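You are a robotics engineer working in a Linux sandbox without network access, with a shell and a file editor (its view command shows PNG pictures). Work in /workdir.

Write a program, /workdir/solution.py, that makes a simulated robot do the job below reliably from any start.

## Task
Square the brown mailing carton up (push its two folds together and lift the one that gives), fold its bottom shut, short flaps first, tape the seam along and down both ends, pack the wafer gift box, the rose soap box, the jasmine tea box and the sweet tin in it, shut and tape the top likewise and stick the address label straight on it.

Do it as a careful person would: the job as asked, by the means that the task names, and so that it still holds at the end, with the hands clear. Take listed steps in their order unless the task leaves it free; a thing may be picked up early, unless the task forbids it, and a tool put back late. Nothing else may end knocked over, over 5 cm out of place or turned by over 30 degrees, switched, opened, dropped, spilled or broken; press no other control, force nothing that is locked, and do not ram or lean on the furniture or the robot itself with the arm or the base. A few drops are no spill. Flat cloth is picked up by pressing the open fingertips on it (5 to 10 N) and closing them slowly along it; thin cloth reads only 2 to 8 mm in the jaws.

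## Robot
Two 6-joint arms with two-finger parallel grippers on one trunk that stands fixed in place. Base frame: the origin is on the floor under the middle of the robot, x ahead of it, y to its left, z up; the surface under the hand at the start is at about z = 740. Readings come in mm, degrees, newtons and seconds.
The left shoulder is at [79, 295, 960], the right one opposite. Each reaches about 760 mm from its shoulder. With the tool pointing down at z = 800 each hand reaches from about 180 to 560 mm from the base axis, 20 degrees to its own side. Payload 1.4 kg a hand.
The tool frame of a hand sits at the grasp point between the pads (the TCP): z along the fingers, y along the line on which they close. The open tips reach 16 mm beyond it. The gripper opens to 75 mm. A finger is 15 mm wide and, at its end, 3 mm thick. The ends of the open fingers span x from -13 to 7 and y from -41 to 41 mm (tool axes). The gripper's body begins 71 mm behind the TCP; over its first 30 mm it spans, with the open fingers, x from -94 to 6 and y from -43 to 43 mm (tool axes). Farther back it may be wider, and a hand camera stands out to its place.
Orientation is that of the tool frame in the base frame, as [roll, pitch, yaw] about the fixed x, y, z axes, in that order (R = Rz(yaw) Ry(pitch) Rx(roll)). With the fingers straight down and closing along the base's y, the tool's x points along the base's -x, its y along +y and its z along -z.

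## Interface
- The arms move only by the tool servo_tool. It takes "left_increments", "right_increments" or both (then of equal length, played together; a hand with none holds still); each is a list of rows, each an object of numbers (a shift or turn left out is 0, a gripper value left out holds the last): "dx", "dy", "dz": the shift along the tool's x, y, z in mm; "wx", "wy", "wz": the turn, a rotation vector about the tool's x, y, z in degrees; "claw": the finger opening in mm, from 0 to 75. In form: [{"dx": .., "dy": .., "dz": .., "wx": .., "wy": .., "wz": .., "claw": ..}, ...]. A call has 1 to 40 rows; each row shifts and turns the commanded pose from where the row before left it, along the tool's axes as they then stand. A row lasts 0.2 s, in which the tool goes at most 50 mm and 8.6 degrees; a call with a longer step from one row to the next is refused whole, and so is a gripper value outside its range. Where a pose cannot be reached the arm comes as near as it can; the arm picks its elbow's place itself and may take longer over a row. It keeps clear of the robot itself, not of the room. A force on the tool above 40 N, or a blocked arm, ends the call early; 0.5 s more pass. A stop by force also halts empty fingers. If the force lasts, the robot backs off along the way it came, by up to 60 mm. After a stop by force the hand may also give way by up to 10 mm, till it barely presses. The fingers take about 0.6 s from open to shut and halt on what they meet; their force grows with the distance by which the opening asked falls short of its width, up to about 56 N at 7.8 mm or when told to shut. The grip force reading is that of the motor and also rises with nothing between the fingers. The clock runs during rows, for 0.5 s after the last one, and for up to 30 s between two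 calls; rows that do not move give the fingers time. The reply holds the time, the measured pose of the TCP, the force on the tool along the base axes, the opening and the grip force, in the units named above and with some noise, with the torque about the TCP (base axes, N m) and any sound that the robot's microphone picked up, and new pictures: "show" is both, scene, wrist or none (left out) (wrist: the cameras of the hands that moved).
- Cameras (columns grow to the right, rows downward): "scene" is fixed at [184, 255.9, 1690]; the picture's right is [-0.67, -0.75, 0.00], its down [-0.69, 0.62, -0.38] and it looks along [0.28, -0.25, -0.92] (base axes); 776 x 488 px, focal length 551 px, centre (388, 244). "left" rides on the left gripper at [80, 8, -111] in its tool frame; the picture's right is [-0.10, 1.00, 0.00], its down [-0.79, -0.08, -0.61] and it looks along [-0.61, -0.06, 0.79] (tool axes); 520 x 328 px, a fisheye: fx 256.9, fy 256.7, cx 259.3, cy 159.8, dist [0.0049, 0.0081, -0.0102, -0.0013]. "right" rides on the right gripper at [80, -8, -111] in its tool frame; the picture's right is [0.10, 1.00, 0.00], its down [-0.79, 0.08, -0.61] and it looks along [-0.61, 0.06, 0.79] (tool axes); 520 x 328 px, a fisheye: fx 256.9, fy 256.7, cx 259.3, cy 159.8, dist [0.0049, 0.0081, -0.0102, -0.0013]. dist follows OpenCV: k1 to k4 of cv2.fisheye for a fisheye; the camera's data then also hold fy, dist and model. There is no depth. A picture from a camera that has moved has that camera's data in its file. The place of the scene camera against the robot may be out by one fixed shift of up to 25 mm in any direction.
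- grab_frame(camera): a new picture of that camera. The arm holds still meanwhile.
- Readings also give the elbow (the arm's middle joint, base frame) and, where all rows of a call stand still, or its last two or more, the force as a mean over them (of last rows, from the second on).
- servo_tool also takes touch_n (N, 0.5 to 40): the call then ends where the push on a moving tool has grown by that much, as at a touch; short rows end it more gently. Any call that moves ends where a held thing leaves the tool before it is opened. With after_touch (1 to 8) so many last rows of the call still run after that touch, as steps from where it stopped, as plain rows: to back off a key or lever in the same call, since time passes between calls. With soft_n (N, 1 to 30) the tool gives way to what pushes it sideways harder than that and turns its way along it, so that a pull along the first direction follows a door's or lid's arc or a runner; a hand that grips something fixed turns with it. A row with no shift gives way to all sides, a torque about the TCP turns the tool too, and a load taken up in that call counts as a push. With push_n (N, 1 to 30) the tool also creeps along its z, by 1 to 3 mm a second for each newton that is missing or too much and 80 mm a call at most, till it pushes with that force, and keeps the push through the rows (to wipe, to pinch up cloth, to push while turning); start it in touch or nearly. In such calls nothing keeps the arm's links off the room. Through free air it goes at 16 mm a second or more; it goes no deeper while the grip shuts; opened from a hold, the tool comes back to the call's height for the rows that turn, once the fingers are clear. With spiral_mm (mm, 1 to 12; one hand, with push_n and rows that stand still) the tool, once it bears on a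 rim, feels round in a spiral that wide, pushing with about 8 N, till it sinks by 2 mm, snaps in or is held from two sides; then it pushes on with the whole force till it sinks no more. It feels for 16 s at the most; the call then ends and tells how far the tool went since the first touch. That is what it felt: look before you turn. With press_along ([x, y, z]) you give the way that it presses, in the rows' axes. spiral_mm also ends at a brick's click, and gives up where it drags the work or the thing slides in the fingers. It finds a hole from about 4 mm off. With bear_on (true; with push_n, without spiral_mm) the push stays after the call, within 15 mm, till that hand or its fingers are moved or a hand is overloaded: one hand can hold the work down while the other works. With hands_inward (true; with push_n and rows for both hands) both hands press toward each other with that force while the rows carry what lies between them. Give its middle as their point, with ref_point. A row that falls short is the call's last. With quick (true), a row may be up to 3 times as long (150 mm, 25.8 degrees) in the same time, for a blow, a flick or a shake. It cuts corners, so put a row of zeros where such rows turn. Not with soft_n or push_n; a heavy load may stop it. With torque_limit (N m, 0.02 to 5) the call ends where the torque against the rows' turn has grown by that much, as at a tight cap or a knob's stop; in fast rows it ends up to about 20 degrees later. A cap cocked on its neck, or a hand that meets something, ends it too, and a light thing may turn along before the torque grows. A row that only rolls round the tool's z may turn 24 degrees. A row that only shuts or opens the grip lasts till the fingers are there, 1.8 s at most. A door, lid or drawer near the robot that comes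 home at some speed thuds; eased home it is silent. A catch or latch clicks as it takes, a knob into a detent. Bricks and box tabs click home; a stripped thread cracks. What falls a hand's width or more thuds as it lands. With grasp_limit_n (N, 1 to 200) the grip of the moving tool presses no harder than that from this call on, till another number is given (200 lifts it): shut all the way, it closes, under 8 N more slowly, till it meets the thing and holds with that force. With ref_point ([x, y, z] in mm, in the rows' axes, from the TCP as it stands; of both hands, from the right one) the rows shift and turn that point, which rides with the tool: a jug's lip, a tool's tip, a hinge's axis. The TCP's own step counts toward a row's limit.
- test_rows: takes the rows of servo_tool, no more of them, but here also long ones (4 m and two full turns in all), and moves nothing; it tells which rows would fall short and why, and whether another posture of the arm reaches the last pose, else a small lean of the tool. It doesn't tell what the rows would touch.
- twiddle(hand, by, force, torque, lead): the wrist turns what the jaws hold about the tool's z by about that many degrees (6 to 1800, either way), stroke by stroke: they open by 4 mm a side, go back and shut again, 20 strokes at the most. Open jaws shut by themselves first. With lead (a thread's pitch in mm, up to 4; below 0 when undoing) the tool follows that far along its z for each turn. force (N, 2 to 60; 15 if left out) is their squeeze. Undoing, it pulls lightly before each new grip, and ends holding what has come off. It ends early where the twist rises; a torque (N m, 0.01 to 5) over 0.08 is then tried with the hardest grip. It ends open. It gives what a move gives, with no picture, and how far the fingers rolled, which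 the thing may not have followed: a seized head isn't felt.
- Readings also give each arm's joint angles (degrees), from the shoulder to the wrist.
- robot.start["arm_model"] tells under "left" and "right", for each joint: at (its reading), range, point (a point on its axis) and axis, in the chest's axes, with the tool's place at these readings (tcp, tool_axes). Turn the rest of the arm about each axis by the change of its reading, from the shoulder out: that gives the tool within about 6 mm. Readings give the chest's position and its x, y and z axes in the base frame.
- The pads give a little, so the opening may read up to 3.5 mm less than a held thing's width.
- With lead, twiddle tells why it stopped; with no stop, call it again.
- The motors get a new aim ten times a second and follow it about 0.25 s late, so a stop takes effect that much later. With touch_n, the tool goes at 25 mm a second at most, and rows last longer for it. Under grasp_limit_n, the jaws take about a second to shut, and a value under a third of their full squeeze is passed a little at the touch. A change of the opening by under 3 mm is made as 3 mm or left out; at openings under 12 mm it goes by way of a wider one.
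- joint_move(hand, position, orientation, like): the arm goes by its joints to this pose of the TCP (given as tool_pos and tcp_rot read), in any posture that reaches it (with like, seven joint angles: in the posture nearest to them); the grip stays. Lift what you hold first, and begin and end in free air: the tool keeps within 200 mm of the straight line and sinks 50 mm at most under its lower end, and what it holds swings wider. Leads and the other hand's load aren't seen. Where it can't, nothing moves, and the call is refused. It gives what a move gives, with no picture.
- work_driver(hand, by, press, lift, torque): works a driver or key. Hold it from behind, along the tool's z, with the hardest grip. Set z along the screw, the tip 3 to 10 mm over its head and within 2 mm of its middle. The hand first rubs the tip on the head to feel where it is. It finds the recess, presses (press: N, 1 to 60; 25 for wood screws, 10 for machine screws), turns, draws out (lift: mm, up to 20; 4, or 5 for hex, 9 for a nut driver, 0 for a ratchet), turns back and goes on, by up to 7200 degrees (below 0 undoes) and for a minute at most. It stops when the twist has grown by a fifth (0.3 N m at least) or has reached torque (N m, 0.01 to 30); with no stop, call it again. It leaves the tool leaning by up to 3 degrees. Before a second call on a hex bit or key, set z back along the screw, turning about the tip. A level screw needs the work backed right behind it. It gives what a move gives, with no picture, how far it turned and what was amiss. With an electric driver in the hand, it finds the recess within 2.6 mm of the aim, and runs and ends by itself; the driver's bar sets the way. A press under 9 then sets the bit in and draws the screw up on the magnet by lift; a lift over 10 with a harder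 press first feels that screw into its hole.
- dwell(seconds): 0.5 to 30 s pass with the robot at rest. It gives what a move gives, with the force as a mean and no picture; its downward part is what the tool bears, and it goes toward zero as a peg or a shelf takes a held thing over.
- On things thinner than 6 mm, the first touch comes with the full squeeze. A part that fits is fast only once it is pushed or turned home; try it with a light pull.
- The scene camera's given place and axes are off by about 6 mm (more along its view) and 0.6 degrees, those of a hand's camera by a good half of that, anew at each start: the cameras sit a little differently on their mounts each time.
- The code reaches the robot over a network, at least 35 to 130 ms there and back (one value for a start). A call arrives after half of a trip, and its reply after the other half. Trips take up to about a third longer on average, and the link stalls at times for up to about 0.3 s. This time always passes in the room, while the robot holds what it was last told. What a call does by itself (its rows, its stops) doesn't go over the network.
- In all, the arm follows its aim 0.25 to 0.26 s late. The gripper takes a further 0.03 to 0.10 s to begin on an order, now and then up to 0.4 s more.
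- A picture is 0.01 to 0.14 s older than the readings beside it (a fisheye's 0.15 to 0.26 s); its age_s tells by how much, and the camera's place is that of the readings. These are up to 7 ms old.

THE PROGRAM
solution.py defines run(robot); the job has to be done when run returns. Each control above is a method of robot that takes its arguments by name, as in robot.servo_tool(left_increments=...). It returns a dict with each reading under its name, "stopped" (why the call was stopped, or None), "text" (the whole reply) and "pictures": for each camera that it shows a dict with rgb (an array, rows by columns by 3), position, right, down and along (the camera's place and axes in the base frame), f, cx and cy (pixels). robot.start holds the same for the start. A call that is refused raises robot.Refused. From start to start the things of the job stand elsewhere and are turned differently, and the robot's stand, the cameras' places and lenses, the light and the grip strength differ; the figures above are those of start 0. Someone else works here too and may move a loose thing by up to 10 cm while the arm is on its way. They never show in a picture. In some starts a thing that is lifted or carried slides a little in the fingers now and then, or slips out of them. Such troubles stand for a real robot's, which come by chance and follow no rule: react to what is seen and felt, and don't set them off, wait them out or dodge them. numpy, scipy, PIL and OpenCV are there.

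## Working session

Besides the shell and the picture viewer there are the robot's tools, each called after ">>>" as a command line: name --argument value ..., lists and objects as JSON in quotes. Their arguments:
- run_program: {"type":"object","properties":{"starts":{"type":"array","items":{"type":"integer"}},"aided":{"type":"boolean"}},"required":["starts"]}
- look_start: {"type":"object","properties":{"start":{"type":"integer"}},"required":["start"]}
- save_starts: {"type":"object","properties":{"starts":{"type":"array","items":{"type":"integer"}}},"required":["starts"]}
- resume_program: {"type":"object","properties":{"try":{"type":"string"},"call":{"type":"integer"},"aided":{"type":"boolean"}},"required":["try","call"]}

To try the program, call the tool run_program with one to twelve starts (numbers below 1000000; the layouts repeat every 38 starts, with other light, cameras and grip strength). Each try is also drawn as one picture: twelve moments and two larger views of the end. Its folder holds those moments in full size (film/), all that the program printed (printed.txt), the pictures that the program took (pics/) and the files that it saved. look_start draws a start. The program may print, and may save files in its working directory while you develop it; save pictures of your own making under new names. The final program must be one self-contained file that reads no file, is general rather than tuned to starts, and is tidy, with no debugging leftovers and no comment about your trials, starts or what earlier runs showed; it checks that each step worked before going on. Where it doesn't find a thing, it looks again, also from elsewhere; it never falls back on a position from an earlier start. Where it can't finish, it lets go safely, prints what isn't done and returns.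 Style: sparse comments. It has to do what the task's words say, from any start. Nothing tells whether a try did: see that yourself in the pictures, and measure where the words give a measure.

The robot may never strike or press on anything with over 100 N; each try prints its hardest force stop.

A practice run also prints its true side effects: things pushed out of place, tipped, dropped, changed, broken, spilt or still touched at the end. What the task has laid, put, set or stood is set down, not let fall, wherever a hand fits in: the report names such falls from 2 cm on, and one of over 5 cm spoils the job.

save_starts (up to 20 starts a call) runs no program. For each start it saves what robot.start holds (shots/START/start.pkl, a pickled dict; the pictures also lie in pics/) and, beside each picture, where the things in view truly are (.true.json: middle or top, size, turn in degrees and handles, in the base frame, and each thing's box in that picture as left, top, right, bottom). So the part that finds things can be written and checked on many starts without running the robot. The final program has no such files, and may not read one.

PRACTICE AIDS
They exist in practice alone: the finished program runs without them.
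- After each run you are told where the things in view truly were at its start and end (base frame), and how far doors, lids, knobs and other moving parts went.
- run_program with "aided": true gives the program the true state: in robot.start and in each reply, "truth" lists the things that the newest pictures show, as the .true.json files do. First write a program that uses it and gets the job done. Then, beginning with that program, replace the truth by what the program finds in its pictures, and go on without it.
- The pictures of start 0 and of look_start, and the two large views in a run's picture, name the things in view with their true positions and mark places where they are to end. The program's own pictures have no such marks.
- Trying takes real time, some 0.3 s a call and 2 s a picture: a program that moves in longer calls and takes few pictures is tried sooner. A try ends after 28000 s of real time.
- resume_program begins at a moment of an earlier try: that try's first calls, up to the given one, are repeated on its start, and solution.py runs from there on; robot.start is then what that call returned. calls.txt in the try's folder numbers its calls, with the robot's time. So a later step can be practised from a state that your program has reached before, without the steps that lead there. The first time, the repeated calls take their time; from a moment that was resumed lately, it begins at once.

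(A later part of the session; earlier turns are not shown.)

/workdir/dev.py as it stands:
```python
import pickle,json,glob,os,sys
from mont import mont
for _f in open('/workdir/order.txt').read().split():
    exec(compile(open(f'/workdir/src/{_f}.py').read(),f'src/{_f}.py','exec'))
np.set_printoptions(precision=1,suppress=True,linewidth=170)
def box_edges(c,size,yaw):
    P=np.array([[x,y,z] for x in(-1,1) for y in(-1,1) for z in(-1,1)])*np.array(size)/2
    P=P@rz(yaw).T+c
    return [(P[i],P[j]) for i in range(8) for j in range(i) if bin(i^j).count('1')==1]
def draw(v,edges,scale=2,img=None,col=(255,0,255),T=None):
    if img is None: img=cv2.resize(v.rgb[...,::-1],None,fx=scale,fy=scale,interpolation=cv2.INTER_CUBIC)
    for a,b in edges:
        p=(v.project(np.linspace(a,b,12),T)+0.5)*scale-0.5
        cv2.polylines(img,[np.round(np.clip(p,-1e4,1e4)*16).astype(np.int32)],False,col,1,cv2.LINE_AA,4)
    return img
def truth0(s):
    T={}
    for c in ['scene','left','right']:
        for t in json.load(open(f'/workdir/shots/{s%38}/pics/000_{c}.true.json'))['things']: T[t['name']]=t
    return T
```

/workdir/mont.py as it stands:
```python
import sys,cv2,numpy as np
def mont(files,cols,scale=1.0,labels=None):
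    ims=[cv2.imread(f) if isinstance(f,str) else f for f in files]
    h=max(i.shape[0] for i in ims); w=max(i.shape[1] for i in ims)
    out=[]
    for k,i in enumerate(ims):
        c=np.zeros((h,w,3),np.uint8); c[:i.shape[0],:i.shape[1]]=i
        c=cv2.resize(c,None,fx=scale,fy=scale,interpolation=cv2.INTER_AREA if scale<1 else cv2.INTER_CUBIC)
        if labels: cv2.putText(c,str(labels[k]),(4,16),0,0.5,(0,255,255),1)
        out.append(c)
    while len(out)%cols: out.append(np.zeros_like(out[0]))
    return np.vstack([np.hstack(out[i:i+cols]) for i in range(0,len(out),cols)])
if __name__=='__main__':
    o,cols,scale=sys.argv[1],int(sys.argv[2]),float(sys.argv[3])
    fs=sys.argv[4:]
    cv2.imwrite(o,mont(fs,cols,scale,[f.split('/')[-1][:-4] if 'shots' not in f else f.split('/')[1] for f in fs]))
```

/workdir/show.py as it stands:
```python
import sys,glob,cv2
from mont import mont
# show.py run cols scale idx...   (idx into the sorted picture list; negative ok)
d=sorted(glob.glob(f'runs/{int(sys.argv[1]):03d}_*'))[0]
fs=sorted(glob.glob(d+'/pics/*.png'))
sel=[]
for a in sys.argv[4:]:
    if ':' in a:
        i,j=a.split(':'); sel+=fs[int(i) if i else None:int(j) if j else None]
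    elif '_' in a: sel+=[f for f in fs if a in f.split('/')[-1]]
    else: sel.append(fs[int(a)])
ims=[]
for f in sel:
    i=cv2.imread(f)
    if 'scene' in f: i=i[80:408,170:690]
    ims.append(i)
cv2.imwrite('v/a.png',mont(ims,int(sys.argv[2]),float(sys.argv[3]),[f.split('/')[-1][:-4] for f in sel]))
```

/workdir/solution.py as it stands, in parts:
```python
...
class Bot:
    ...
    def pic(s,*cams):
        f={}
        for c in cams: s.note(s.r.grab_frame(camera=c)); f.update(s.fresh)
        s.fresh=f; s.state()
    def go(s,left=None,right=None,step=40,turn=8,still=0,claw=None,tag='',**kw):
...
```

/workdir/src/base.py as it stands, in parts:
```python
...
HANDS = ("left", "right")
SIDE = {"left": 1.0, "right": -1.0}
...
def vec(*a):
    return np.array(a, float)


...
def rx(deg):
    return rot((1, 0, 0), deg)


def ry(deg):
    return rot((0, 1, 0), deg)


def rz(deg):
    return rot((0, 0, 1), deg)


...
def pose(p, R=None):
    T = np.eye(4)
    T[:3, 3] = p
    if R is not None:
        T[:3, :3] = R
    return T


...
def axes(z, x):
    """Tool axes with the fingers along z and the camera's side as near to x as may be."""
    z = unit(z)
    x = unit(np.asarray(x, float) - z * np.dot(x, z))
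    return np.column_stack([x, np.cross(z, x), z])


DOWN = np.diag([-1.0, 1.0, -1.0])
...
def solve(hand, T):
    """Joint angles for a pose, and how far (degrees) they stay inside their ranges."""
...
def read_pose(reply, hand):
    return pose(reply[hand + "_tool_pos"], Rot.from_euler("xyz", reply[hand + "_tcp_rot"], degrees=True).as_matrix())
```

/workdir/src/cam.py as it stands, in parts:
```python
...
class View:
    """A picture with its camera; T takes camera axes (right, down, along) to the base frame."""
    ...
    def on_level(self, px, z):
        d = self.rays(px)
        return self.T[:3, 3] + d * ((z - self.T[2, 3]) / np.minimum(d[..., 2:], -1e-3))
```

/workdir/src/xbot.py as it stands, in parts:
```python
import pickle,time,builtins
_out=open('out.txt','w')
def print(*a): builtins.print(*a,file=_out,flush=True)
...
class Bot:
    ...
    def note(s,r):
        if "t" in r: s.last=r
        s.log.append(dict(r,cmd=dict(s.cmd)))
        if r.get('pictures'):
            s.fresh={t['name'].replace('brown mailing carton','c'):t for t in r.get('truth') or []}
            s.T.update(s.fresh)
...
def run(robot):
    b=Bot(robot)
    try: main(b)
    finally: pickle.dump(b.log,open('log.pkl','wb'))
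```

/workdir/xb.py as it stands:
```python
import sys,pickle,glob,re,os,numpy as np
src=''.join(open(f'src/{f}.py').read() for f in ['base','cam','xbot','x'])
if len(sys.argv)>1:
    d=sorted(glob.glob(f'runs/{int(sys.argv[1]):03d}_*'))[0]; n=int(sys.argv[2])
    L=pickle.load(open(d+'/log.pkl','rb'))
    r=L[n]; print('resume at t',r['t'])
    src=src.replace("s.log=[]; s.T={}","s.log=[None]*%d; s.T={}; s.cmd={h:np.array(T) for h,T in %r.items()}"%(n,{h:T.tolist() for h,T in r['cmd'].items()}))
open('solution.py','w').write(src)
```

View /workdir/v/a.png

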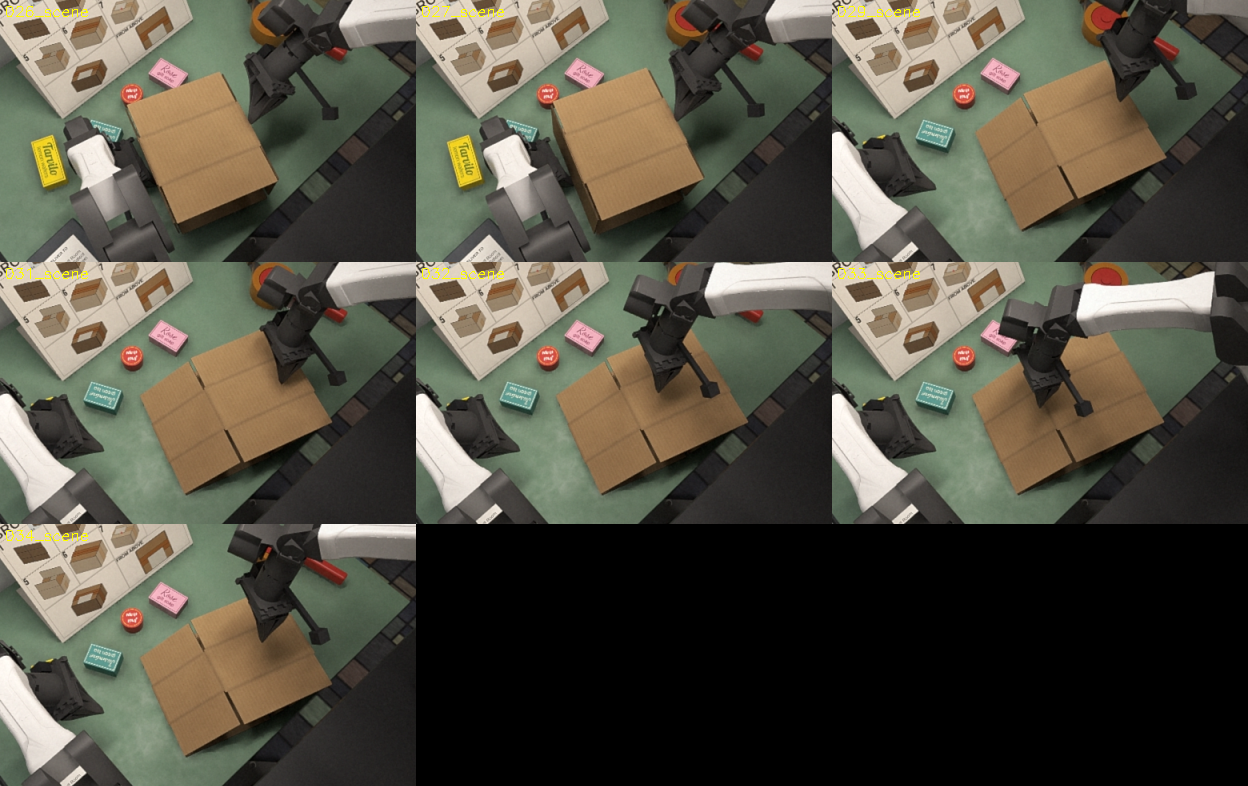

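```bash
cd /workdir; cat > src/x.py <<'EOF'
def main(b):
    yaw=-18; C=pose((388,11,740),rz(yaw))   # x away, y left
    def P(x,y,z,R): return C@pose((x,y,z),R)
    def tip(x,y,z,R): return P(x,y,z,R)@pose((3,0,-16))
    RL=rx(-40)@DOWN; RR=rx(40)@DOWN
    def arc(a,d=32):
        c=vec(0,-105-150*np.cos(np.radians(a)),3+150*np.sin(np.radians(a)))
        l=90-a/2   # bisector, from vertical
        l2=max(l-10,20)
        n=vec(0,np.sin(np.radians(l2)),-np.cos(np.radians(l2)))
        return tip(*(c+n*d),ry(-10)@rx(l2)@DOWN)
    b.go(right=[arc(78,10)],step=10,still=2,claw=44,show='scene')
    b.go(right=[arc(85),arc(95)],step=10,still=2,show='both')
    b.go(left=[tip(0,140,20,RL),tip(0,260,140,ry(-30)@RL)],step=30,still=2,show='scene')
    b.go(right=[arc(a) for a in (110,125)],step=10,still=2,show='scene')
    b.go(right=[arc(a,28) for a in (135,145)],step=10,still=2,show='scene')
    b.go(right=[arc(a,15) for a in (135,120,105,90)]+[arc(85,-30)],step=10,still=2,show='scene')
    b.note(b.r.dwell(seconds=10)); b.pic('scene')
EOF
python3 xb.py 4 20
```

```text
resume at t 26.5
```

>>> resume_program --try "004_start0" --call 20 --aided true

```text
start 0: the program ran to its end; ended at 54 s after 8 calls; force stops 0; side effects: none; picture: runs/007_start0/film.png
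truly, at the start (base frame, mm): wafer gift box middle [612.0, 263.0, 757.0], turned 159.0 degrees; brown mailing carton inside top [342.0, 15.0, 818.0], turned -107.0 degrees; rose soap box middle [601.0, -78.0, 755.0], turned -165.0 degrees; jasmine tea box middle [581.0, 135.0, 759.0], turned 31.0 degrees; sweet tin middle [616.0, 22.0, 757.0], turned 54.0 degrees; address label middle [376.0, 350.0, 815.0], turned -86.0 degrees; brown mailing carton back wall middle [340.0, -141.0, 751.0], turned to 178.0 degrees (shut 90.0, open 0.0); brown mailing carton back bottom flap middle [255.0, -115.0, 751.0], turned to 0.0 degrees (shut 90.0, open 0.0); label feeder middle [402.0, 352.0, 777.0], turned -86.0 degrees; brown mailing carton back top flap middle [425.0, -167.0, 751.0], turned to 0.0 degrees (shut 90.0, open 0.0); brown mailing carton front bottom flap middle [300.0, 28.0, 742.0], turned to 0.0 degrees (shut 90.0, open 0.0); brown mailing carton left wall middle [394.0, 31.0, 748.0], turned to 2.0 degrees (shut 90.0, open 0.0); brown mailing carton left bottom flap middle [312.0, 56.0, 748.0], turned to 0.0 degrees (shut 90.0, open 0.0); brown mailing carton front top flap middle [470.0, -24.0, 742.0], turned to 0.0 degrees (shut 90.0, open 0.0); brown mailing carton left top flap middle [475.0, 6.0, 748.0], turned to 0.0 degrees (shut 90.0, open 0.0); red tape gun middle [500.0, -383.0, 769.0], turned 11.0 degrees
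truly, at the end (base frame, mm): brown mailing carton middle [394.0, 28.0, 742.0], turned -106.0 degrees; wafer gift box middle [612.0, 263.0, 757.0], turned 159.0 degrees; brown mailing carton inside top [351.0, 40.0, 818.0], turned -106.0 degrees; rose soap box middle [601.0, -78.0, 755.0], turned -165.0 degrees; jasmine tea box middle [608.0, 164.0, 759.0], turned 8.0 degrees; sweet tin middle [616.0, 22.0, 757.0], turned 54.0 degrees; address label middle [376.0, 350.0, 815.0], turned -86.0 degrees; brown mailing carton right wall middle [364.0, -77.0, 819.0], turned to 88.5 degrees (shut 90.0, open 0.0); brown mailing carton right bottom flap middle [282.0, -53.0, 818.0], turned to 0.0 degrees (shut 90.0, open 0.0); label feeder middle [402.0, 352.0, 777.0], turned -86.0 degrees; brown mailing carton right top flap middle [446.0, -100.0, 818.0], turned to 0.0 degrees (shut 90.0, open 0.0); brown mailing carton left wall middle [423.0, 129.0, 819.0], turned to 88.5 degrees (shut 90.0, open 0.0); brown mailing carton back wall middle [393.0, 24.0, 895.0], turned to 91.5 degrees (shut 90.0, open 0.0); brown mailing carton left bottom flap middle [341.0, 152.0, 819.0], turned to -0.0 degrees (shut 90.0, open 0.0); brown mailing carton left top flap middle [504.0, 104.0, 819.0], turned to 1.4 degrees (shut 90.0, open 0.0); brown mailing carton back bottom flap middle [308.0, 49.0, 895.0], turned to 0.0 degrees (shut 90.0, open 0.0)
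truly, parts that move: brown mailing carton back wall turns from 90 (shut) to 0 (open) degrees: 178 at the start, 45 to 178 on the way, 91.5 at the end; brown mailing carton back bottom flap turns from 90 (shut) to 0 (open) degrees: 0 at the start, 0 to 0 on the way, 0 at the end; brown mailing carton back top flap turns from 90 (shut) to 0 (open) degrees: 0 at the start, 0 to 0 on the way, -0 at the end; brown mailing carton front bottom flap turns from 90 (shut) to 0 (open) degrees: 0 at the start, 0 to 0 on the way, 0 at the end; brown mailing carton left wall turns from 90 (shut) to 0 (open) degrees: 2 at the start, 2 to 135 on the way, 88.5 at the end; brown mailing carton left bottom flap turns from 90 (shut) to 0 (open) degrees: 0 at the start, 0 to 0 on the way, -0 at the end; brown mailing carton front top flap turns from 90 (shut) to 0 (open) degrees: 0 at the start, 0 to 0.3 on the way, 0.3 at the end; brown mailing carton left top flap turns from 90 (shut) to 0 (open) degrees: 0 at the start, 0 to 3 on the way, 1.4 at the end
```

```bash
cd /workdir; d=$(ls -d runs/* | tail -1); echo $d; cat $d/out.txt; python3 show.py 7 4 0.7 _scene
```

```text
runs/007_start0
#21  r t 27.9 [ 340.2 -122.8  895.7] err [ 0.3 -2.1  2.2] [ 0.2  0.2 -0.3] F [ 1.5 -2.   1.5] op 44.2
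    TRUTH bw=92 fbf=0 ftf=0 lbf=0 ltf=0 lw=87 rbf=0 rtf=0 rw=87 [('c', [388.0, 11.0, 746.0], -108.0, 2)]
#22  r t 30.2 [356.  -63.5 887.1] err [-1.2  3.1  8.9] [ 2.  -0.3  0.3] F [-2.9 -2.9  2.8] op 44.5
    TRUTH btf=0 bw=59 fbf=0 lbf=0 ltf=3 lw=120 rbf=0 rtf=0 rw=120 [('c', [381.0, -7.0, 750.0], -109.0, 5)]
#23  l t 33.0 [461.5 270.5 886.8] err [-1.7 -0.3 -2.3] [0.1 0.5 0.1] F [ 1.2  0.4 -1.1] op 0.0
    TRUTH bbf=0 btf=0 bw=64 ftf=0 lw=115 rbf=0 rtf=0 rw=115 [('c', [381.0, -7.0, 742.0], -109.0, 0)]
#24  r t 35.6 [383.1   4.  865.2] err [ 4.6  4.1 15.1] [ 2.3 -1.3  0.4] F [-2.1 -3.2  4.5] op 44.2
    TRUTH bw=45 fbf=0 ftf=0 lbf=0 lw=135 rbf=0 rtf=0 rw=135 [('c', [390.0, 18.0, 742.0], -107.0, 0)]
#25  r t 37.8 [403.2  50.2 862.6] err [13.7 16.6 45.6] [ 6.4 -3.9  0.5] F [-2.9 -5.8 11.7] op 44.5
    TRUTH bbf=0 bw=45 ftf=0 lbf=0 ltf=1 lw=135 rbf=0 rtf=0 rw=135 [('c', [413.0, 64.0, 742.0], -106.0, 0)]
#26  r t 43.1 [ 337.7 -125.   927. ] err [-0.3  1.3 -1.2] [-0.2  0.2 -0.2] F [ 0.9  1.  -0.8] op 44.2
    TRUTH bbf=0 bw=91 lbf=0 ltf=1 lw=88 rbf=0 rtf=0 rw=88 [('c', [394.0, 28.0, 742.0], -106.0, 0)]
    TRUTH bbf=0 bw=91 lbf=0 ltf=1 lw=88 rbf=0 rtf=0 rw=88 [('c', [394.0, 28.0, 742.0], -106.0, 0)]
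```

View /workdir/v/a.png

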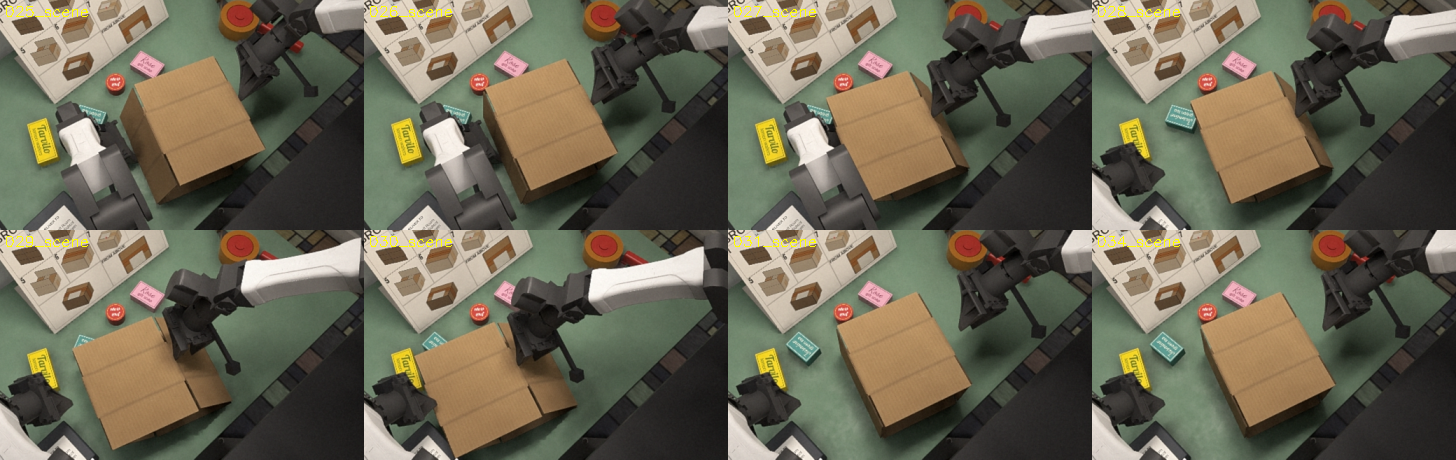

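```bash
cd /workdir
python3 - <<'EOF'
from dev import *
v=View(pickle.load(open('shots/0/start.pkl','rb'))['pictures']['scene'])
v3=View(pickle.load(open('shots/3/start.pkl','rb'))['pictures']['scene'])
for z in (880,893,905):
    print(z,v.on_level([[650,232.5],[392.5,488]],z), v3.on_level(np.array([[772,1010-781],[803,1268-781],[980,1012-781]])/1.6,z))
def sq(h,x,z,lean,beta,opt,y=0,yaw=0):
    s=SIDE[h]; zz=vec(0,-s*np.sin(np.radians(beta)),-np.cos(np.radians(beta)))
    R=rz(yaw)@ry(-lean)@axes(zz,{1:vec(0,-s,0),2:vec(0,s,0),3:vec(-1,0,0)}[opt])
    return pose(vec(x,y,z)+rz(yaw)@vec(0,s*105,0),R)@pose((0,0,-16))
for opt in (1,2,3):
  for beta in (40,55,70):
    print('opt',opt,'beta',beta)
    for z in (795,815,865):
        o=[]
        for x in (300,350,400,450):
            ok=[l for l in range(-120,140,2) if solve('left',sq('left',x,z,l,beta,opt))[1]>3]
            o.append('%4d..%4d'%(min(ok),max(ok)) if ok else '     -    ')
        print('   ',z,' | '.join(o))
EOF
```

```text
880 [[ 168.2 -292.8  880. ]
 [ 163.8  265.8  880. ]] [[ 195.  -409.6  880. ]
 [ 200.1  -22.6  880. ]
 [ -34.8 -411.1  880. ]]
893 [[ 168.5 -284.   893. ]
 [ 164.1  265.7  893. ]] [[ 197.8 -390.1  893. ]
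 [ 202.8  -10.6  893. ]
 [ -27.5 -391.5  893. ]]
905 [[ 168.7 -275.8  905. ]
 [ 164.4  265.5  905. ]] [[ 200.4 -372.   905. ]
 [ 205.3    0.5  905. ]
 [ -20.8 -373.5  905. ]]
opt 1 beta 40
    795  -64..  44 |  -54..  52 |  -46..  58 |  -36..  66
    815  -62..  40 |  -52..  54 |  -44..  62 |  -34..  68
    865  -54..  42 |  -46..  62 |  -38..  68 |  -30..  74
opt 1 beta 55
    795  -72..  44 |  -62..  54 |  -52..  62 |  -42..  70
    815  -70..  48 |  -60..  56 |  -52..  64 |  -42..  72
    865  -64..  56 |  -56..  64 |  -46..  72 |  -38..  78
opt 1 beta 70
    795  -84..  48 |  -72..  58 |  -62..  68 |  -52..  78
    815  -82..  50 |  -72..  60 |  -60..  70 |  -50..  80
    865  -76..  58 |  -66..  68 |  -56..  76 |  -46..  84
opt 2 beta 40
    795  -56..  38 |  -48..  52 |  -38..  58 |  -30..  62
    815  -54..  38 |  -46..  56 |  -36..  60 |  -28..  64
    865  -48..  46 |  -40..  58 |  -32..  68 |  -24..  72
opt 2 beta 55
    795  -62..  32 |  -54..  48 |  -44..  54 |  -36..  62
    815  -62..  34 |  -52..  50 |  -44..  58 |  -34..  64
    865  -56..  40 |  -48..  56 |  -38..  66 |  -30..  70
opt 2 beta 70
    795  -70..  36 |  -62..  46 |  -52..  54 |  -44..  64
    815  -70..  40 |  -60..  48 |  -52..  58 |  -42..  66
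    865  -64..  38 |  -56..  58 |  -46..  66 |  -38..  72
opt 3 beta 40
    795  -58..  48 |  -48..  60 |  -38..  64 |  -26..  70
    815  -56..  48 |  -46..  62 |  -36..  68 |  -26..  72
    865  -52..  54 |  -42..  70 |  -32..  76 |  -22..  80
opt 3 beta 55
    795  -66..  52 |  -56..  58 |  -44..  66 |  -32..  72
    815  -66..  56 |  -54..  62 |  -44..  68 |  -32..  74
    865  -60..  56 |  -50..  72 |  -40..  76 |  -28..  82
opt 3 beta 70
    795  -76..  52 |  -66..  60 |  -54..  68 |  -42..  76
    815  -76..  56 |  -64..  64 |  -52..  70 |  -40..  78
    865  -72..  66 |  -60..  72 |  -50..  78 |  -38..  84
```

```bash
cd /workdir
cat > src/x.py <<'EOF'
def sq(h,c,yaw,lean,d,beta=60):
    s=SIDE[h]; zz=vec(0,-s*np.sin(np.radians(beta)),-np.cos(np.radians(beta)))
    R=rz(yaw)@ry(-lean)@axes(zz,vec(0,-s,0))
    return pose(vec(*c)+rz(yaw)@vec(0,s*(107+d),0),R)@pose((-7,0,-16))
def both(b,L,**kw): return b.go(*[[sq(h,*a) for a in L] for h in HANDS],**kw)
def main(b):
    c=(394,27,818)
    both(b,[((394,27,900),-16,30,50)],claw=55)
    both(b,[(c,-16,54,25)],still=2,show='both')
    both(b,[(c,-16,54,-16)],step=8,still=2,show='scene')
    both(b,[((394,27,850),-16,54,-16)],step=15,still=2,show='scene')
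    both(b,[((392,15,900),-8,30,-16),((390,0,905),0,9,-16)],step=15,turn=6,still=2,show='scene')
    both(b,[((390,0,900),0,-15,-16),((390,0,880),0,-36,-16)],step=15,turn=6,still=2,show='scene')
    both(b,[((390,0,862),0,-36,-16)],step=5,still=2,show='scene')
    both(b,[((390,0,862),0,-36,25)],step=8,still=2,show='scene')
EOF
python3 xb.py 7 26
```

```text
resume at t 43.1
```

>>> resume_program --try "007_start0" --call 26 --aided true

```text
start 0: the program ran to its end; ended at 59 s after 8 calls; force stops 0; side effects: none; picture: runs/008_start0/film.png
truly, at the start (base frame, mm): wafer gift box middle [612.0, 263.0, 757.0], turned 159.0 degrees; brown mailing carton inside top [342.0, 15.0, 818.0], turned -107.0 degrees; rose soap box middle [601.0, -78.0, 755.0], turned -165.0 degrees; jasmine tea box middle [581.0, 135.0, 759.0], turned 31.0 degrees; sweet tin middle [616.0, 22.0, 757.0], turned 54.0 degrees; address label middle [376.0, 350.0, 815.0], turned -86.0 degrees; brown mailing carton back wall middle [340.0, -141.0, 751.0], turned to 178.0 degrees (shut 90.0, open 0.0); brown mailing carton back bottom flap middle [255.0, -115.0, 751.0], turned to 0.0 degrees (shut 90.0, open 0.0); label feeder middle [402.0, 352.0, 777.0], turned -86.0 degrees; brown mailing carton back top flap middle [425.0, -167.0, 751.0], turned to 0.0 degrees (shut 90.0, open 0.0); brown mailing carton front bottom flap middle [300.0, 28.0, 742.0], turned to 0.0 degrees (shut 90.0, open 0.0); brown mailing carton left wall middle [394.0, 31.0, 748.0], turned to 2.0 degrees (shut 90.0, open 0.0); brown mailing carton left bottom flap middle [312.0, 56.0, 748.0], turned to 0.0 degrees (shut 90.0, open 0.0); brown mailing carton front top flap middle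 [470.0, -24.0, 742.0], turned to 0.0 degrees (shut 90.0, open 0.0); brown mailing carton left top flap middle [475.0, 6.0, 748.0], turned to 0.0 degrees (shut 90.0, open 0.0); red tape gun middle [500.0, -383.0, 769.0], turned 11.0 degrees
truly, at the end (base frame, mm): brown mailing carton middle [392.0, 44.0, 742.0], turned -100.0 degrees; wafer gift box middle [612.0, 263.0, 757.0], turned 159.0 degrees; rose soap box middle [601.0, -78.0, 755.0], turned -165.0 degrees; jasmine tea box middle [608.0, 164.0, 759.0], turned 8.0 degrees; sweet tin middle [616.0, 22.0, 757.0], turned 54.0 degrees; address label middle [376.0, 350.0, 815.0], turned -86.0 degrees; brown mailing carton left wall middle [406.0, 124.0, 815.0], turned to 70.1 degrees (shut 90.0, open 0.0); brown mailing carton left bottom flap middle [322.0, 138.0, 815.0], turned to -0.0 degrees (shut 90.0, open 0.0); brown mailing carton right top flap middle [453.0, -101.0, 813.0], turned to 0.0 degrees (shut 90.0, open 0.0); brown mailing carton right wall middle [369.0, -87.0, 814.0], turned to 70.1 degrees (shut 90.0, open 0.0); brown mailing carton left top flap middle [489.0, 108.0, 815.0], turned to 1.3 degrees (shut 90.0, open 0.0); brown mailing carton back top flap middle [470.0, -22.0, 887.0], turned to 0.0 degrees (shut 90.0, open 0.0); brown mailing carton back wall middle [383.0, -7.0, 887.0], turned to 109.9 degrees (shut 90.0, open 0.0); brown mailing carton right bottom flap middle [285.0, -72.0, 813.0], turned to 0.0 degrees (shut 90.0, open 0.0); brown mailing carton back bottom flap middle [295.0, 9.0, 887.0], turned to 0.0 degrees (shut 90.0, open 0.0); brown mailing carton front bottom flap middle [304.0, 59.0, 742.0], turned to 0.0 degrees (shut 90.0, open 0.0)
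truly, parts that move: brown mailing carton back wall turns from 90 (shut) to 0 (open) degrees: 178 at the start, 45 to 178 on the way, 109.9 at the end; brown mailing carton back bottom flap turns from 90 (shut) to 0 (open) degrees: 0 at the start, 0 to 0 on the way, 0 at the end; brown mailing carton back top flap turns from 90 (shut) to 0 (open) degrees: 0 at the start, 0 to 0 on the way, 0 at the end; brown mailing carton front bottom flap turns from 90 (shut) to 0 (open) degrees: 0 at the start, 0 to 0 on the way, 0 at the end; brown mailing carton left wall turns from 90 (shut) to 0 (open) degrees: 2 at the start, 2 to 135 on the way, 70.1 at the end; brown mailing carton left bottom flap turns from 90 (shut) to 0 (open) degrees: 0 at the start, 0 to 0 on the way, -0 at the end; brown mailing carton front top flap turns from 90 (shut) to 0 (open) degrees: 0 at the start, 0 to 0.3 on the way, 0.3 at the end; brown mailing carton left top flap turns from 90 (shut) to 0 (open) degrees: 0 at the start, 0 to 3 on the way, 1.3 at the end
```

```bash
cd /workdir; d=$(ls -d runs/* | tail -1); echo $d; cat $d/out.txt; python3 show.py 8 4 0.7 _scene
```

```text
runs/008_start0
#27  l t 46.3 [440.4 196.6 899.2] err [-0.7  1.7 -2.5] [0.2 0.4 0. ] F [-3.4 -0.3 -0.2] op 54.9
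#27  r t 46.3 [ 344.5 -140.6  903.4] err [-0.5 -0.3  1.7] [-0.2 -0.5  0. ] F [-0.1 -0.5  2.5] op 55.2
!! unreachable right 4 7 (array([   9.3,   56.2,  159.6, -104.1,   52.4,  108.5]), np.float64(-16.054784679712526))
  TEXT None ['right hand out of reach, approached as far as the arm can: row 3 (row 3: joint 4 at its end (1 is at the shoulder); short by 5.0 mm and 1.0 degrees)']
#28  l t 47.5 [436.8 176.8 841.3] err [ 1.3 -0.2  1.5] [ 0.2 -0.5  0. ] F [0.3 0.7 0.6] op 54.9
#28  r t 47.5 [ 349.1 -123.   846.4] err [-0.3  0.4  2.5] [-0.1 -0.5 -0.1] F [-0.5 -0.8  2.9] op 55.2
    TRUTH bbf=0 btf=0 bw=91 lbf=0 ltf=1 lw=88 rbf=0 rtf=0 rw=88 [('c', [394.0, 28.0, 742.0], -106.0, 0)]
!! unreachable right 7 10 (array([  18.4,   54.7,  155.5, -100.6,   60.9,  112.3]), np.float64(-12.57228183627015))
  TEXT None ['right hand out of reach, approached as far as the arm can: row 2 (row 2: joint 4 at its end (1 is at the shoulder); short by 8.0 mm and 1.0 degrees)']
#29  l t 48.5 [431.3 163.9 832.5] err [-0.5 -0.1 -1.4] [0.2 0.6 0.2] F [ 2.7  2.  -3. ] op 54.9
#29  r t 48.5 [ 352.9 -117.2  843.5] err [2.  0.9 2.4] [-0.3 -0.1  0.4] F [-1.1 -0.9  0.9] op 55.2
    TRUTH bbf=0 btf=0 bw=91 fbf=0 lbf=0 ltf=1 lw=88 rbf=0 rtf=0 rw=88 [('c', [394.0, 28.0, 742.0], -106.0, 0)]
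!! unreachable right 3 6 (array([ 18.4,  43.3, 158.9, -92.6,  60.9, 112.3]), np.float64(-4.570106560162117))
#30  l t 50.1 [429.  138.1 852.1] err [6.6 6.5 1. ] [ 0.3 -0.8  1.3] F [ 2.3  4.5 -0.9] op 54.9
#30  r t 50.1 [369.1 -87.6 841.4] err [  6.5 -10.9  -9.7] [-2.4  3.2 -2.8] F [-1.4 -5.1 -2.1] op 55.2
    TRUTH bbf=0 bw=111 fbf=0 ftf=0 lbf=0 ltf=1 lw=68 rbf=0 rtf=0 rw=68 [('c', [415.0, 32.0, 763.0], -93.0, 12)]
!! unreachable right 0 12 (array([ 18.4,  43.3, 158.9, -92.6,  60.9, 112.3]), np.float64(-4.570106560162117))
#31  l t 52.9 [392.9 110.2 906.4] err [ 3.2  1.8 -0.5] [ 0.3 -0.   0.3] F [ 2.1  2.3 -1.4] op 54.9
#31  r t 52.9 [ 391.7 -108.1  904. ] err [ 2.   0.3 -2.9] [-1.4 -0.1  0. ] F [-1.9 -0.1  0. ] op 55.4
    TRUTH bbf=0 btf=0 bw=122 fbf=0 lbf=0 ltf=1 lw=57 rbf=0 rtf=0 rw=57 [('c', [415.0, 39.0, 771.0], -88.0, 16)]
#32  l t 55.5 [397.  107.1 895. ] err [ 5.9 -1.3 13.4] [-2.1 -1.5  1.1] F [-1.2  0.1  2.4] op 54.9
#32  r t 55.5 [ 390.8 -109.3  878.6] err [-0.3 -0.9 -3. ] [-1.5 -0.1  0.9] F [-3.1 -0.3  0. ] op 55.2
    TRUTH bbf=0 btf=0 bw=132 lbf=0 ltf=1 lw=47 rbf=0 rtf=0 rw=47 [('c', [393.0, 49.0, 774.0], -100.0, 18)]
#33  l t 57.3 [395.8 108.4 875.8] err [ 4.7  0.  12.2] [-1.7 -0.9  0.9] F [-0.6  0.3  2.6] op 54.9
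#33  r t 57.3 [ 390.8 -109.3  860.5] err [-0.3 -0.9 -3.1] [-1.5  0.1  0.9] F [-1.6 -0.4  0.5] op 55.2
    TRUTH btf=0 bw=134 fbf=0 lbf=0 ltf=1 lw=45 rbf=0 rtf=0 rw=45 [('c', [393.0, 49.0, 772.0], -100.0, 17)]
#34  l t 59.4 [391.9 148.6 865. ] err [ 0.8 -0.8  1.4] [-0.  -0.2  0.2] F [-2.1 -1.2  0.8] op 54.9
#34  r t 59.4 [ 392.9 -145.7  866.4] err [1.8 3.7 2.8] [-0.3  0.1  0.2] F [-1.8  1.1  0.5] op 55.2
    TRUTH bbf=0 btf=0 bw=109 fbf=0 lbf=0 ltf=1 lw=70 rbf=0 rtf=0 rw=70 [('c', [392.0, 44.0, 742.0], -100.0, 0)]
```

View /workdir/v/a.png

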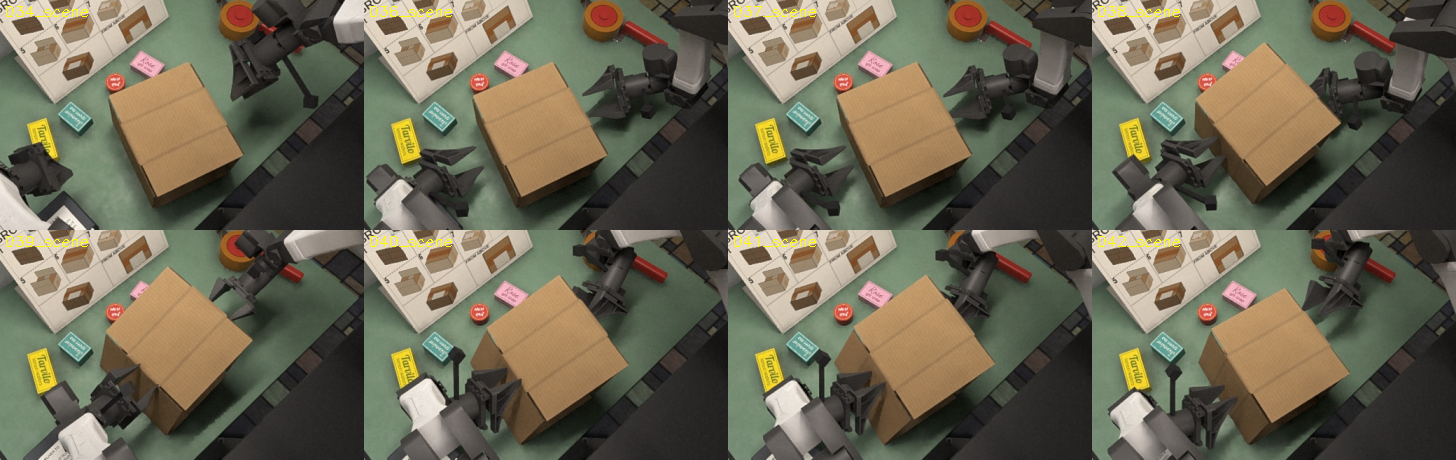

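```bash
cd /workdir; cat > src/x.py <<'EOF'
def sq(h,c,yaw,lean,d,beta=60):
    s=SIDE[h]; zz=vec(0,-s*np.sin(np.radians(beta)),-np.cos(np.radians(beta)))
    R=rz(yaw)@ry(-lean)@axes(zz,vec(0,-s,0))
    return pose(vec(*c)+rz(yaw)@vec(0,s*(107+d),0),R)@pose((-7,0,-16))
def both(b,L,**kw): return b.go(*[[sq(h,*a) for a in L] for h in HANDS],**kw)
def main(b):
    c=(394,27,818)
    both(b,[((394,27,900),-16,15,50)],claw=55)
    both(b,[(c,-16,15,25)],still=1)
    both(b,[(c,-16,15,-16)],step=8,still=2,show='scene')
    c=(410,0,818)
    both(b,[((400,15,828),-8,15,-16),(c,0,15,-16)],step=15,turn=5,still=2,show='scene')
    both(b,[(c,0,15,25)],step=10)
    both(b,[(c,0,54,25)],still=2,show='scene')
    both(b,[(c,0,54,-16)],step=8,still=2,show='scene')
    both(b,[((410,0,850),0,54,-16),((400,0,900),0,30,-16),((390,0,905),0,9,-16)],step=15,turn=6,still=2,show='scene')
    both(b,[((390,0,900),0,-15,-16),((390,0,880),0,-36,-16)],step=15,turn=6,still=2,show='scene')
    both(b,[((390,0,862),0,-36,-16)],step=5,still=2,show='scene')
    both(b,[((390,0,862),0,-36,25)],step=8,still=2,show='scene')
EOF
python3 xb.py 7 26
```

```text
resume at t 43.1
```

>>> resume_program --try "007_start0" --call 26 --aided true

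```text
start 0: the program ran to its end; ended at 66 s after 11 calls; force stops 0; side effects: none; picture: runs/009_start0/film.png
truly, at the start (base frame, mm): wafer gift box middle [612.0, 263.0, 757.0], turned 159.0 degrees; brown mailing carton inside top [342.0, 15.0, 818.0], turned -107.0 degrees; rose soap box middle [601.0, -78.0, 755.0], turned -165.0 degrees; jasmine tea box middle [581.0, 135.0, 759.0], turned 31.0 degrees; sweet tin middle [616.0, 22.0, 757.0], turned 54.0 degrees; address label middle [376.0, 350.0, 815.0], turned -86.0 degrees; brown mailing carton back wall middle [340.0, -141.0, 751.0], turned to 178.0 degrees (shut 90.0, open 0.0); brown mailing carton back bottom flap middle [255.0, -115.0, 751.0], turned to 0.0 degrees (shut 90.0, open 0.0); label feeder middle [402.0, 352.0, 777.0], turned -86.0 degrees; brown mailing carton back top flap middle [425.0, -167.0, 751.0], turned to 0.0 degrees (shut 90.0, open 0.0); brown mailing carton front bottom flap middle [300.0, 28.0, 742.0], turned to 0.0 degrees (shut 90.0, open 0.0); brown mailing carton left wall middle [394.0, 31.0, 748.0], turned to 2.0 degrees (shut 90.0, open 0.0); brown mailing carton left bottom flap middle [312.0, 56.0, 748.0], turned to 0.0 degrees (shut 90.0, open 0.0); brown mailing carton front top flap middle [470.0, -24.0, 742.0], turned to 0.0 degrees (shut 90.0, open 0.0); brown mailing carton left top flap middle [475.0, 6.0, 748.0], turned to 0.0 degrees (shut 90.0, open 0.0); red tape gun middle [500.0, -383.0, 769.0], turned 11.0 degrees
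truly, at the end (base frame, mm): brown mailing carton middle [379.0, 26.0, 742.0], turned -100.0 degrees; wafer gift box middle [612.0, 263.0, 757.0], turned 159.0 degrees; rose soap box middle [601.0, -78.0, 755.0], turned -166.0 degrees; jasmine tea box middle [608.0, 164.0, 759.0], turned 8.0 degrees; sweet tin middle [616.0, 22.0, 757.0], turned 54.0 degrees; address label middle [376.0, 350.0, 815.0], turned -86.0 degrees; brown mailing carton left wall middle [394.0, 114.0, 817.0], turned to 76.8 degrees (shut 90.0, open 0.0); brown mailing carton right top flap middle [443.0, -110.0, 816.0], turned to 0.8 degrees (shut 90.0, open 0.0); brown mailing carton right wall middle [359.0, -96.0, 816.0], turned to 76.8 degrees (shut 90.0, open 0.0); brown mailing carton left bottom flap middle [310.0, 128.0, 817.0], turned to -0.0 degrees (shut 90.0, open 0.0); brown mailing carton left top flap middle [478.0, 99.0, 817.0], turned to 1.3 degrees (shut 90.0, open 0.0); brown mailing carton back top flap middle [461.0, -23.0, 892.0], turned to 0.0 degrees (shut 90.0, open 0.0); brown mailing carton back wall middle [374.0, -8.0, 892.0], turned to 103.2 degrees (shut 90.0, open 0.0); brown mailing carton right bottom flap middle [275.0, -82.0, 816.0], turned to 0.0 degrees (shut 90.0, open 0.0); brown mailing carton back bottom flap middle [286.0, 7.0, 892.0], turned to 0.0 degrees (shut 90.0, open 0.0); brown mailing carton front bottom flap middle [292.0, 40.0, 742.0], turned to 0.0 degrees (shut 90.0, open 0.0)
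truly, parts that move: brown mailing carton back wall turns from 90 (shut) to 0 (open) degrees: 178 at the start, 91.5 to 178 on the way, 103.2 at the end; brown mailing carton back bottom flap turns from 90 (shut) to 0 (open) degrees: 0 at the start, 0 to 0 on the way, 0 at the end; brown mailing carton back top flap turns from 90 (shut) to 0 (open) degrees: 0 at the start, 0 to 0 on the way, 0 at the end; brown mailing carton front bottom flap turns from 90 (shut) to 0 (open) degrees: 0 at the start, 0 to 0 on the way, 0 at the end; brown mailing carton left wall turns from 90 (shut) to 0 (open) degrees: 2 at the start, 2 to 88.5 on the way, 76.8 at the end; brown mailing carton left bottom flap turns from 90 (shut) to 0 (open) degrees: 0 at the start, 0 to 0 on the way, -0 at the end; brown mailing carton front top flap turns from 90 (shut) to 0 (open) degrees: 0 at the start, 0 to 0.3 on the way, 0.3 at the end; brown mailing carton left top flap turns from 90 (shut) to 0 (open) degrees: 0 at the start, 0 to 1.4 on the way, 1.3 at the end
```

```bash
cd /workdir; d=$(ls -d runs/* | tail -1); echo $d; cat $d/out.txt; python3 show.py 9 4 0.7 -8:
```

```text
runs/009_start0
#27  l t 46.6 [441.6 197.6 902. ] err [0.  2.9 0.1] [ 0.1 -0.1 -0.1] F [-3.2  0.2  0.1] op 54.9
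#27  r t 46.6 [ 346.3 -141.2  902.9] err [ 0.8 -0.7  1. ] [-0.4 -0.6  0.2] F [-0.4 -0.5  0.9] op 55.2
!! unreachable right 3 5 (array([  6.6,  37.5, 155. , -55.5,  41.4, 124.1]), np.float64(-6.114025123288627))
  TEXT None ['right hand out of reach, approached as far as the arm can: row 1 (row 1: joint 6 at its end (1 is at the shoulder); short by 11.0 mm and 0.0 degrees)']
#28  l t 47.4 [438.6 189.3 876. ] err [-0.7  2.6  1.5] [ 0.1 -0.3 -0.2] F [-0.3 -0.2  1.3] op 54.9
#28  r t 47.4 [ 347.8 -137.   885.3] err [ 1.  -1.3 -0.2] [-0.1 -0.7  0.1] F [-1.2 -0.7  2.2] op 55.2
!! unreachable right 12 15 (array([ 15.1,  39.5, 151.6, -60.2,  47.6, 132.5]), np.float64(-14.538798634995715))
  TEXT None ['right hand out of reach, approached as far as the arm can: row 2 (row 2: joint 6 at its end (1 is at the shoulder); short by 8.0 mm and 0.0 degrees)']
#29  l t 48.3 [437.  179.1 867.4] err [-0.2 -0.2  0.2] [ 0.1 -0.1 -0.1] F [1.2 0.2 0.4] op 54.9
#29  r t 48.3 [ 347.3 -134.4  877.5] err [-0.9 -3.6 -2.5] [-0.1  0.1  0.6] F [-0.7 -0.8  0.9] op 55.2
    TRUTH bbf=0 btf=0 bw=91 lbf=0 ltf=1 lw=88 rbf=0 rtf=0 rw=88 [('c', [394.0, 28.0, 742.0], -106.0, 0)]
!! unreachable right 0 11 (array([  3.2,  15.5, 156.5, -32.1,  39.2, 120.2]), np.float64(-2.1723408860234485))
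#30  l t 50.9 [410.5 109.3 820.2] err [1.  0.9 0.3] [-0.9  0.2  0.3] F [ 1.5  1.8 -0.4] op 54.9
#30  r t 50.9 [ 409.9 -114.8  814.5] err [ 0.4 -6.4 -5.4] [-1.5 -0.1  0.2] F [-2.  -0.3  0.6] op 55.2
    TRUTH btf=0 bw=127 ftf=0 lbf=0 ltf=1 lw=52 rbf=0 rtf=0 rw=52 [('c', [405.0, 19.0, 760.0], -85.0, 10)]
#31  l t 52.5 [409.1 147.5 820.2] err [-0.4 -1.9  0.3] [0.2 0.  0.1] F [-1.6  0.2  1.1] op 54.9
#31  r t 52.5 [ 410.7 -151.4  817.9] err [ 1.2 -2.  -2. ] [-0.7 -0.   0.9] F [-0.7  0.8  1.5] op 55.2
#32  l t 54.4 [410.4 146.6 827.3] err [ 2.  -2.8  8.2] [-0.3 -1.2 -0.3] F [-3.2 -0.1  6.8] op 54.9
#32  r t 54.4 [ 409.8 -153.5  820. ] err [ 1.4 -4.1  0.9] [-0.   0.   0.8] F [-0.4 -0.5  2. ] op 55.2
    TRUTH btf=0 bw=118 ftf=0 lbf=0 ltf=1 lw=61 rbf=0 rtf=0 rw=61 [('c', [401.0, 29.0, 742.0], -84.0, 0)]
#33  l t 56.6 [409.8 111.8 818.6] err [ 1.4  3.4 -0.5] [ 0.2 -0.1  0.7] F [-0.1  3.   1.2] op 54.9
#33  r t 56.6 [ 415.5 -119.7  820.6] err [  7.1 -11.3   1.5] [-0.7 -1.4 -0.7] F [ 0.5 -3.3  2.5] op 55.2
    TRUTH bw=110 fbf=0 ftf=0 lbf=0 ltf=1 lw=69 rbf=0 rtf=0 rw=69 [('c', [413.0, -5.0, 767.0], -82.0, 14)]
#34  l t 59.8 [390.7 108.7 905. ] err [ 1.   0.3 -1.9] [ 0.5 -0.   0.3] F [-2.2  0.9  0.2] op 54.9
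#34  r t 59.8 [ 390.9 -114.1  903.1] err [ 1.2 -5.7 -3.8] [-1.2 -0.5  0.4] F [-1.7 -1.2 -0.1] op 55.2
    TRUTH bbf=0 btf=0 bw=117 lbf=0 ltf=1 lw=62 rbf=0 rtf=0 rw=62 [('c', [398.0, 19.0, 772.0], -89.0, 17)]
#35  l t 62.3 [394.2 108.5 884.5] err [3.1 0.1 2.9] [-1.  -0.5  0.8] F [-1.2  0.6  1. ] op 54.9
#35  r t 62.3 [ 389.  -114.7  877.2] err [-2.1 -6.3 -4.4] [-1.2 -0.3  1.5] F [-3.5 -0.4  0.1] op 55.2
    TRUTH bbf=0 btf=0 bw=125 lbf=0 ltf=1 lw=54 rbf=0 rtf=0 rw=54 [('c', [378.0, 31.0, 774.0], -101.0, 18)]
#36  l t 64.1 [395.1 109.1 866.9] err [4.  0.7 3.3] [-0.8 -0.6  0.8] F [0.4 1.5 1.6] op 54.9
#36  r t 64.1 [ 389.8 -114.7  859.6] err [-1.3 -6.3 -4. ] [-1.2 -0.5  1.5] F [-1.6 -0.8  0.5] op 55.2
    TRUTH btf=0 bw=126 ftf=0 lbf=0 ltf=1 lw=53 rbf=0 rtf=0 rw=53 [('c', [378.0, 30.0, 773.0], -101.0, 17)]
#37  l t 66.3 [390.8 146.8 864.1] err [-0.3 -2.6  0.5] [-0.2 -0.1  0.3] F [-1.6 -0.9  0.7] op 54.9
#37  r t 66.3 [ 389.6 -151.   862.6] err [-1.5 -1.6 -1. ] [-0.1 -0.1  0.8] F [-1.8  0.6  0.7] op 55.2
    TRUTH bbf=0 btf=0 bw=103 lbf=0 ltf=1 lw=76 rbf=0 rtf=0 rw=76 [('c', [379.0, 26.0, 742.0], -100.0, 0)]
```

View /workdir/v/a.png

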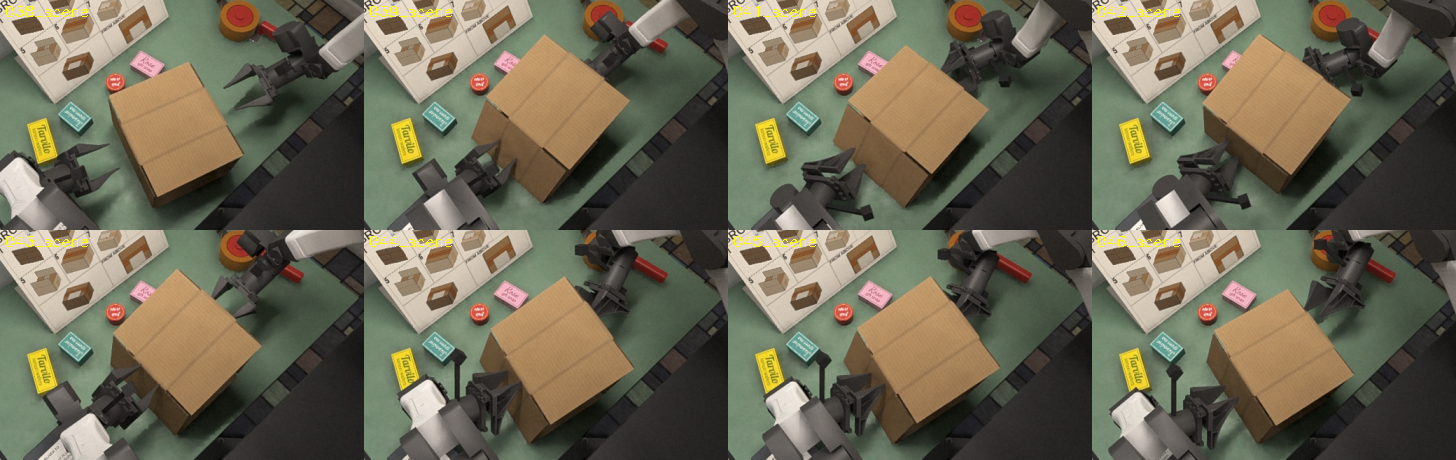

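```bash
cd /workdir; cat >> xb.py <<'EOF'
ns={}
import io,collections
exec(src.replace("_out=open('out.txt','w')","import io; _out=io.StringIO()").replace("pickle.dump(b.log,open('log.pkl','wb'))","pass"),ns)
class Fake:
    def __init__(s):
        s.start=dict(r if len(sys.argv)>1 else pickle.load(open('shots/0/start.pkl','rb'))); s.start.pop('cmd',None)
    def rep(s,**k):
        o=dict(s.start,stopped=None,text='')
        for h in ('left','right'):
            T=s.b.cmd[h]; o[h+'_tool_pos']=T[:3,3]; o[h+'_tcp_rot']=ns['Rot'].from_matrix(T[:3,:3]).as_euler('xyz',degrees=True)
        return o
    servo_tool=grab_frame=dwell=rep
f=Fake(); f.b=ns['Bot'](f)
try: ns['main'](f.b)
except Exception as e:
    import traceback; traceback.print_exc()
t=ns['_out'].getvalue().split('\n')
for i,l in enumerate(t):
    if l.startswith('!!'): print(l, next((x[:6] for x in t[i:] if x.startswith('#')),''))
print('dry run done')
EOF
cat > src/x.py <<'EOF'
OPT=3
def sq(h,c,yaw,lean,d,beta=60):
    s=SIDE[h]; zz=vec(0,-s*np.sin(np.radians(beta)),-np.cos(np.radians(beta)))
    R=rz(yaw)@ry(-lean)@axes(zz,vec(0,-s,0) if OPT==1 else vec(-1,0,0))
    return pose(vec(*c)+rz(yaw)@vec(0,s*(107+d),0),R)@pose((-7 if OPT==1 else 3,0,-16))
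def both(b,L,**kw): return b.go(*[[sq(h,*a) for a in L] for h in HANDS],**kw)
def main(b):
    global OPT
    c=(394,27,818)
    both(b,[((394,27,880),-16,15,50)],claw=0)
    both(b,[(c,-16,15,25)],still=1)
    both(b,[(c,-16,15,-16)],step=8,still=2,show='scene')
    c=(410,0,818)
    both(b,[((400,15,838),-8,15,-16)],step=15,turn=5,still=2,show='scene')
    both(b,[(c,0,15,-16)],step=15,turn=5,still=2,show='scene')
    both(b,[(c,0,15,25)],step=10)
    OPT=1
    both(b,[((410,0,840),0,30,40),(c,0,54,25)],claw=55,still=2,show='scene')
    D=-22
    both(b,[(c,0,54,D)],step=8,still=2,show='scene')
    both(b,[((410,0,850),0,54,D),((400,0,900),0,30,D),((390,0,905),0,9,D)],step=15,turn=6,still=2,show='scene')
    both(b,[((390,0,900),0,-15,D),((390,0,880),0,-36,D)],step=15,turn=6,still=2,show='scene')
    both(b,[((390,0,862),0,-36,D)],step=5,still=2,show='scene')
    both(b,[((390,0,862),0,-36,25)],step=8,still=2,show='scene')
EOF
python3 xb.py 7 26
```

```text
resume at t 43.1
dry run done
```

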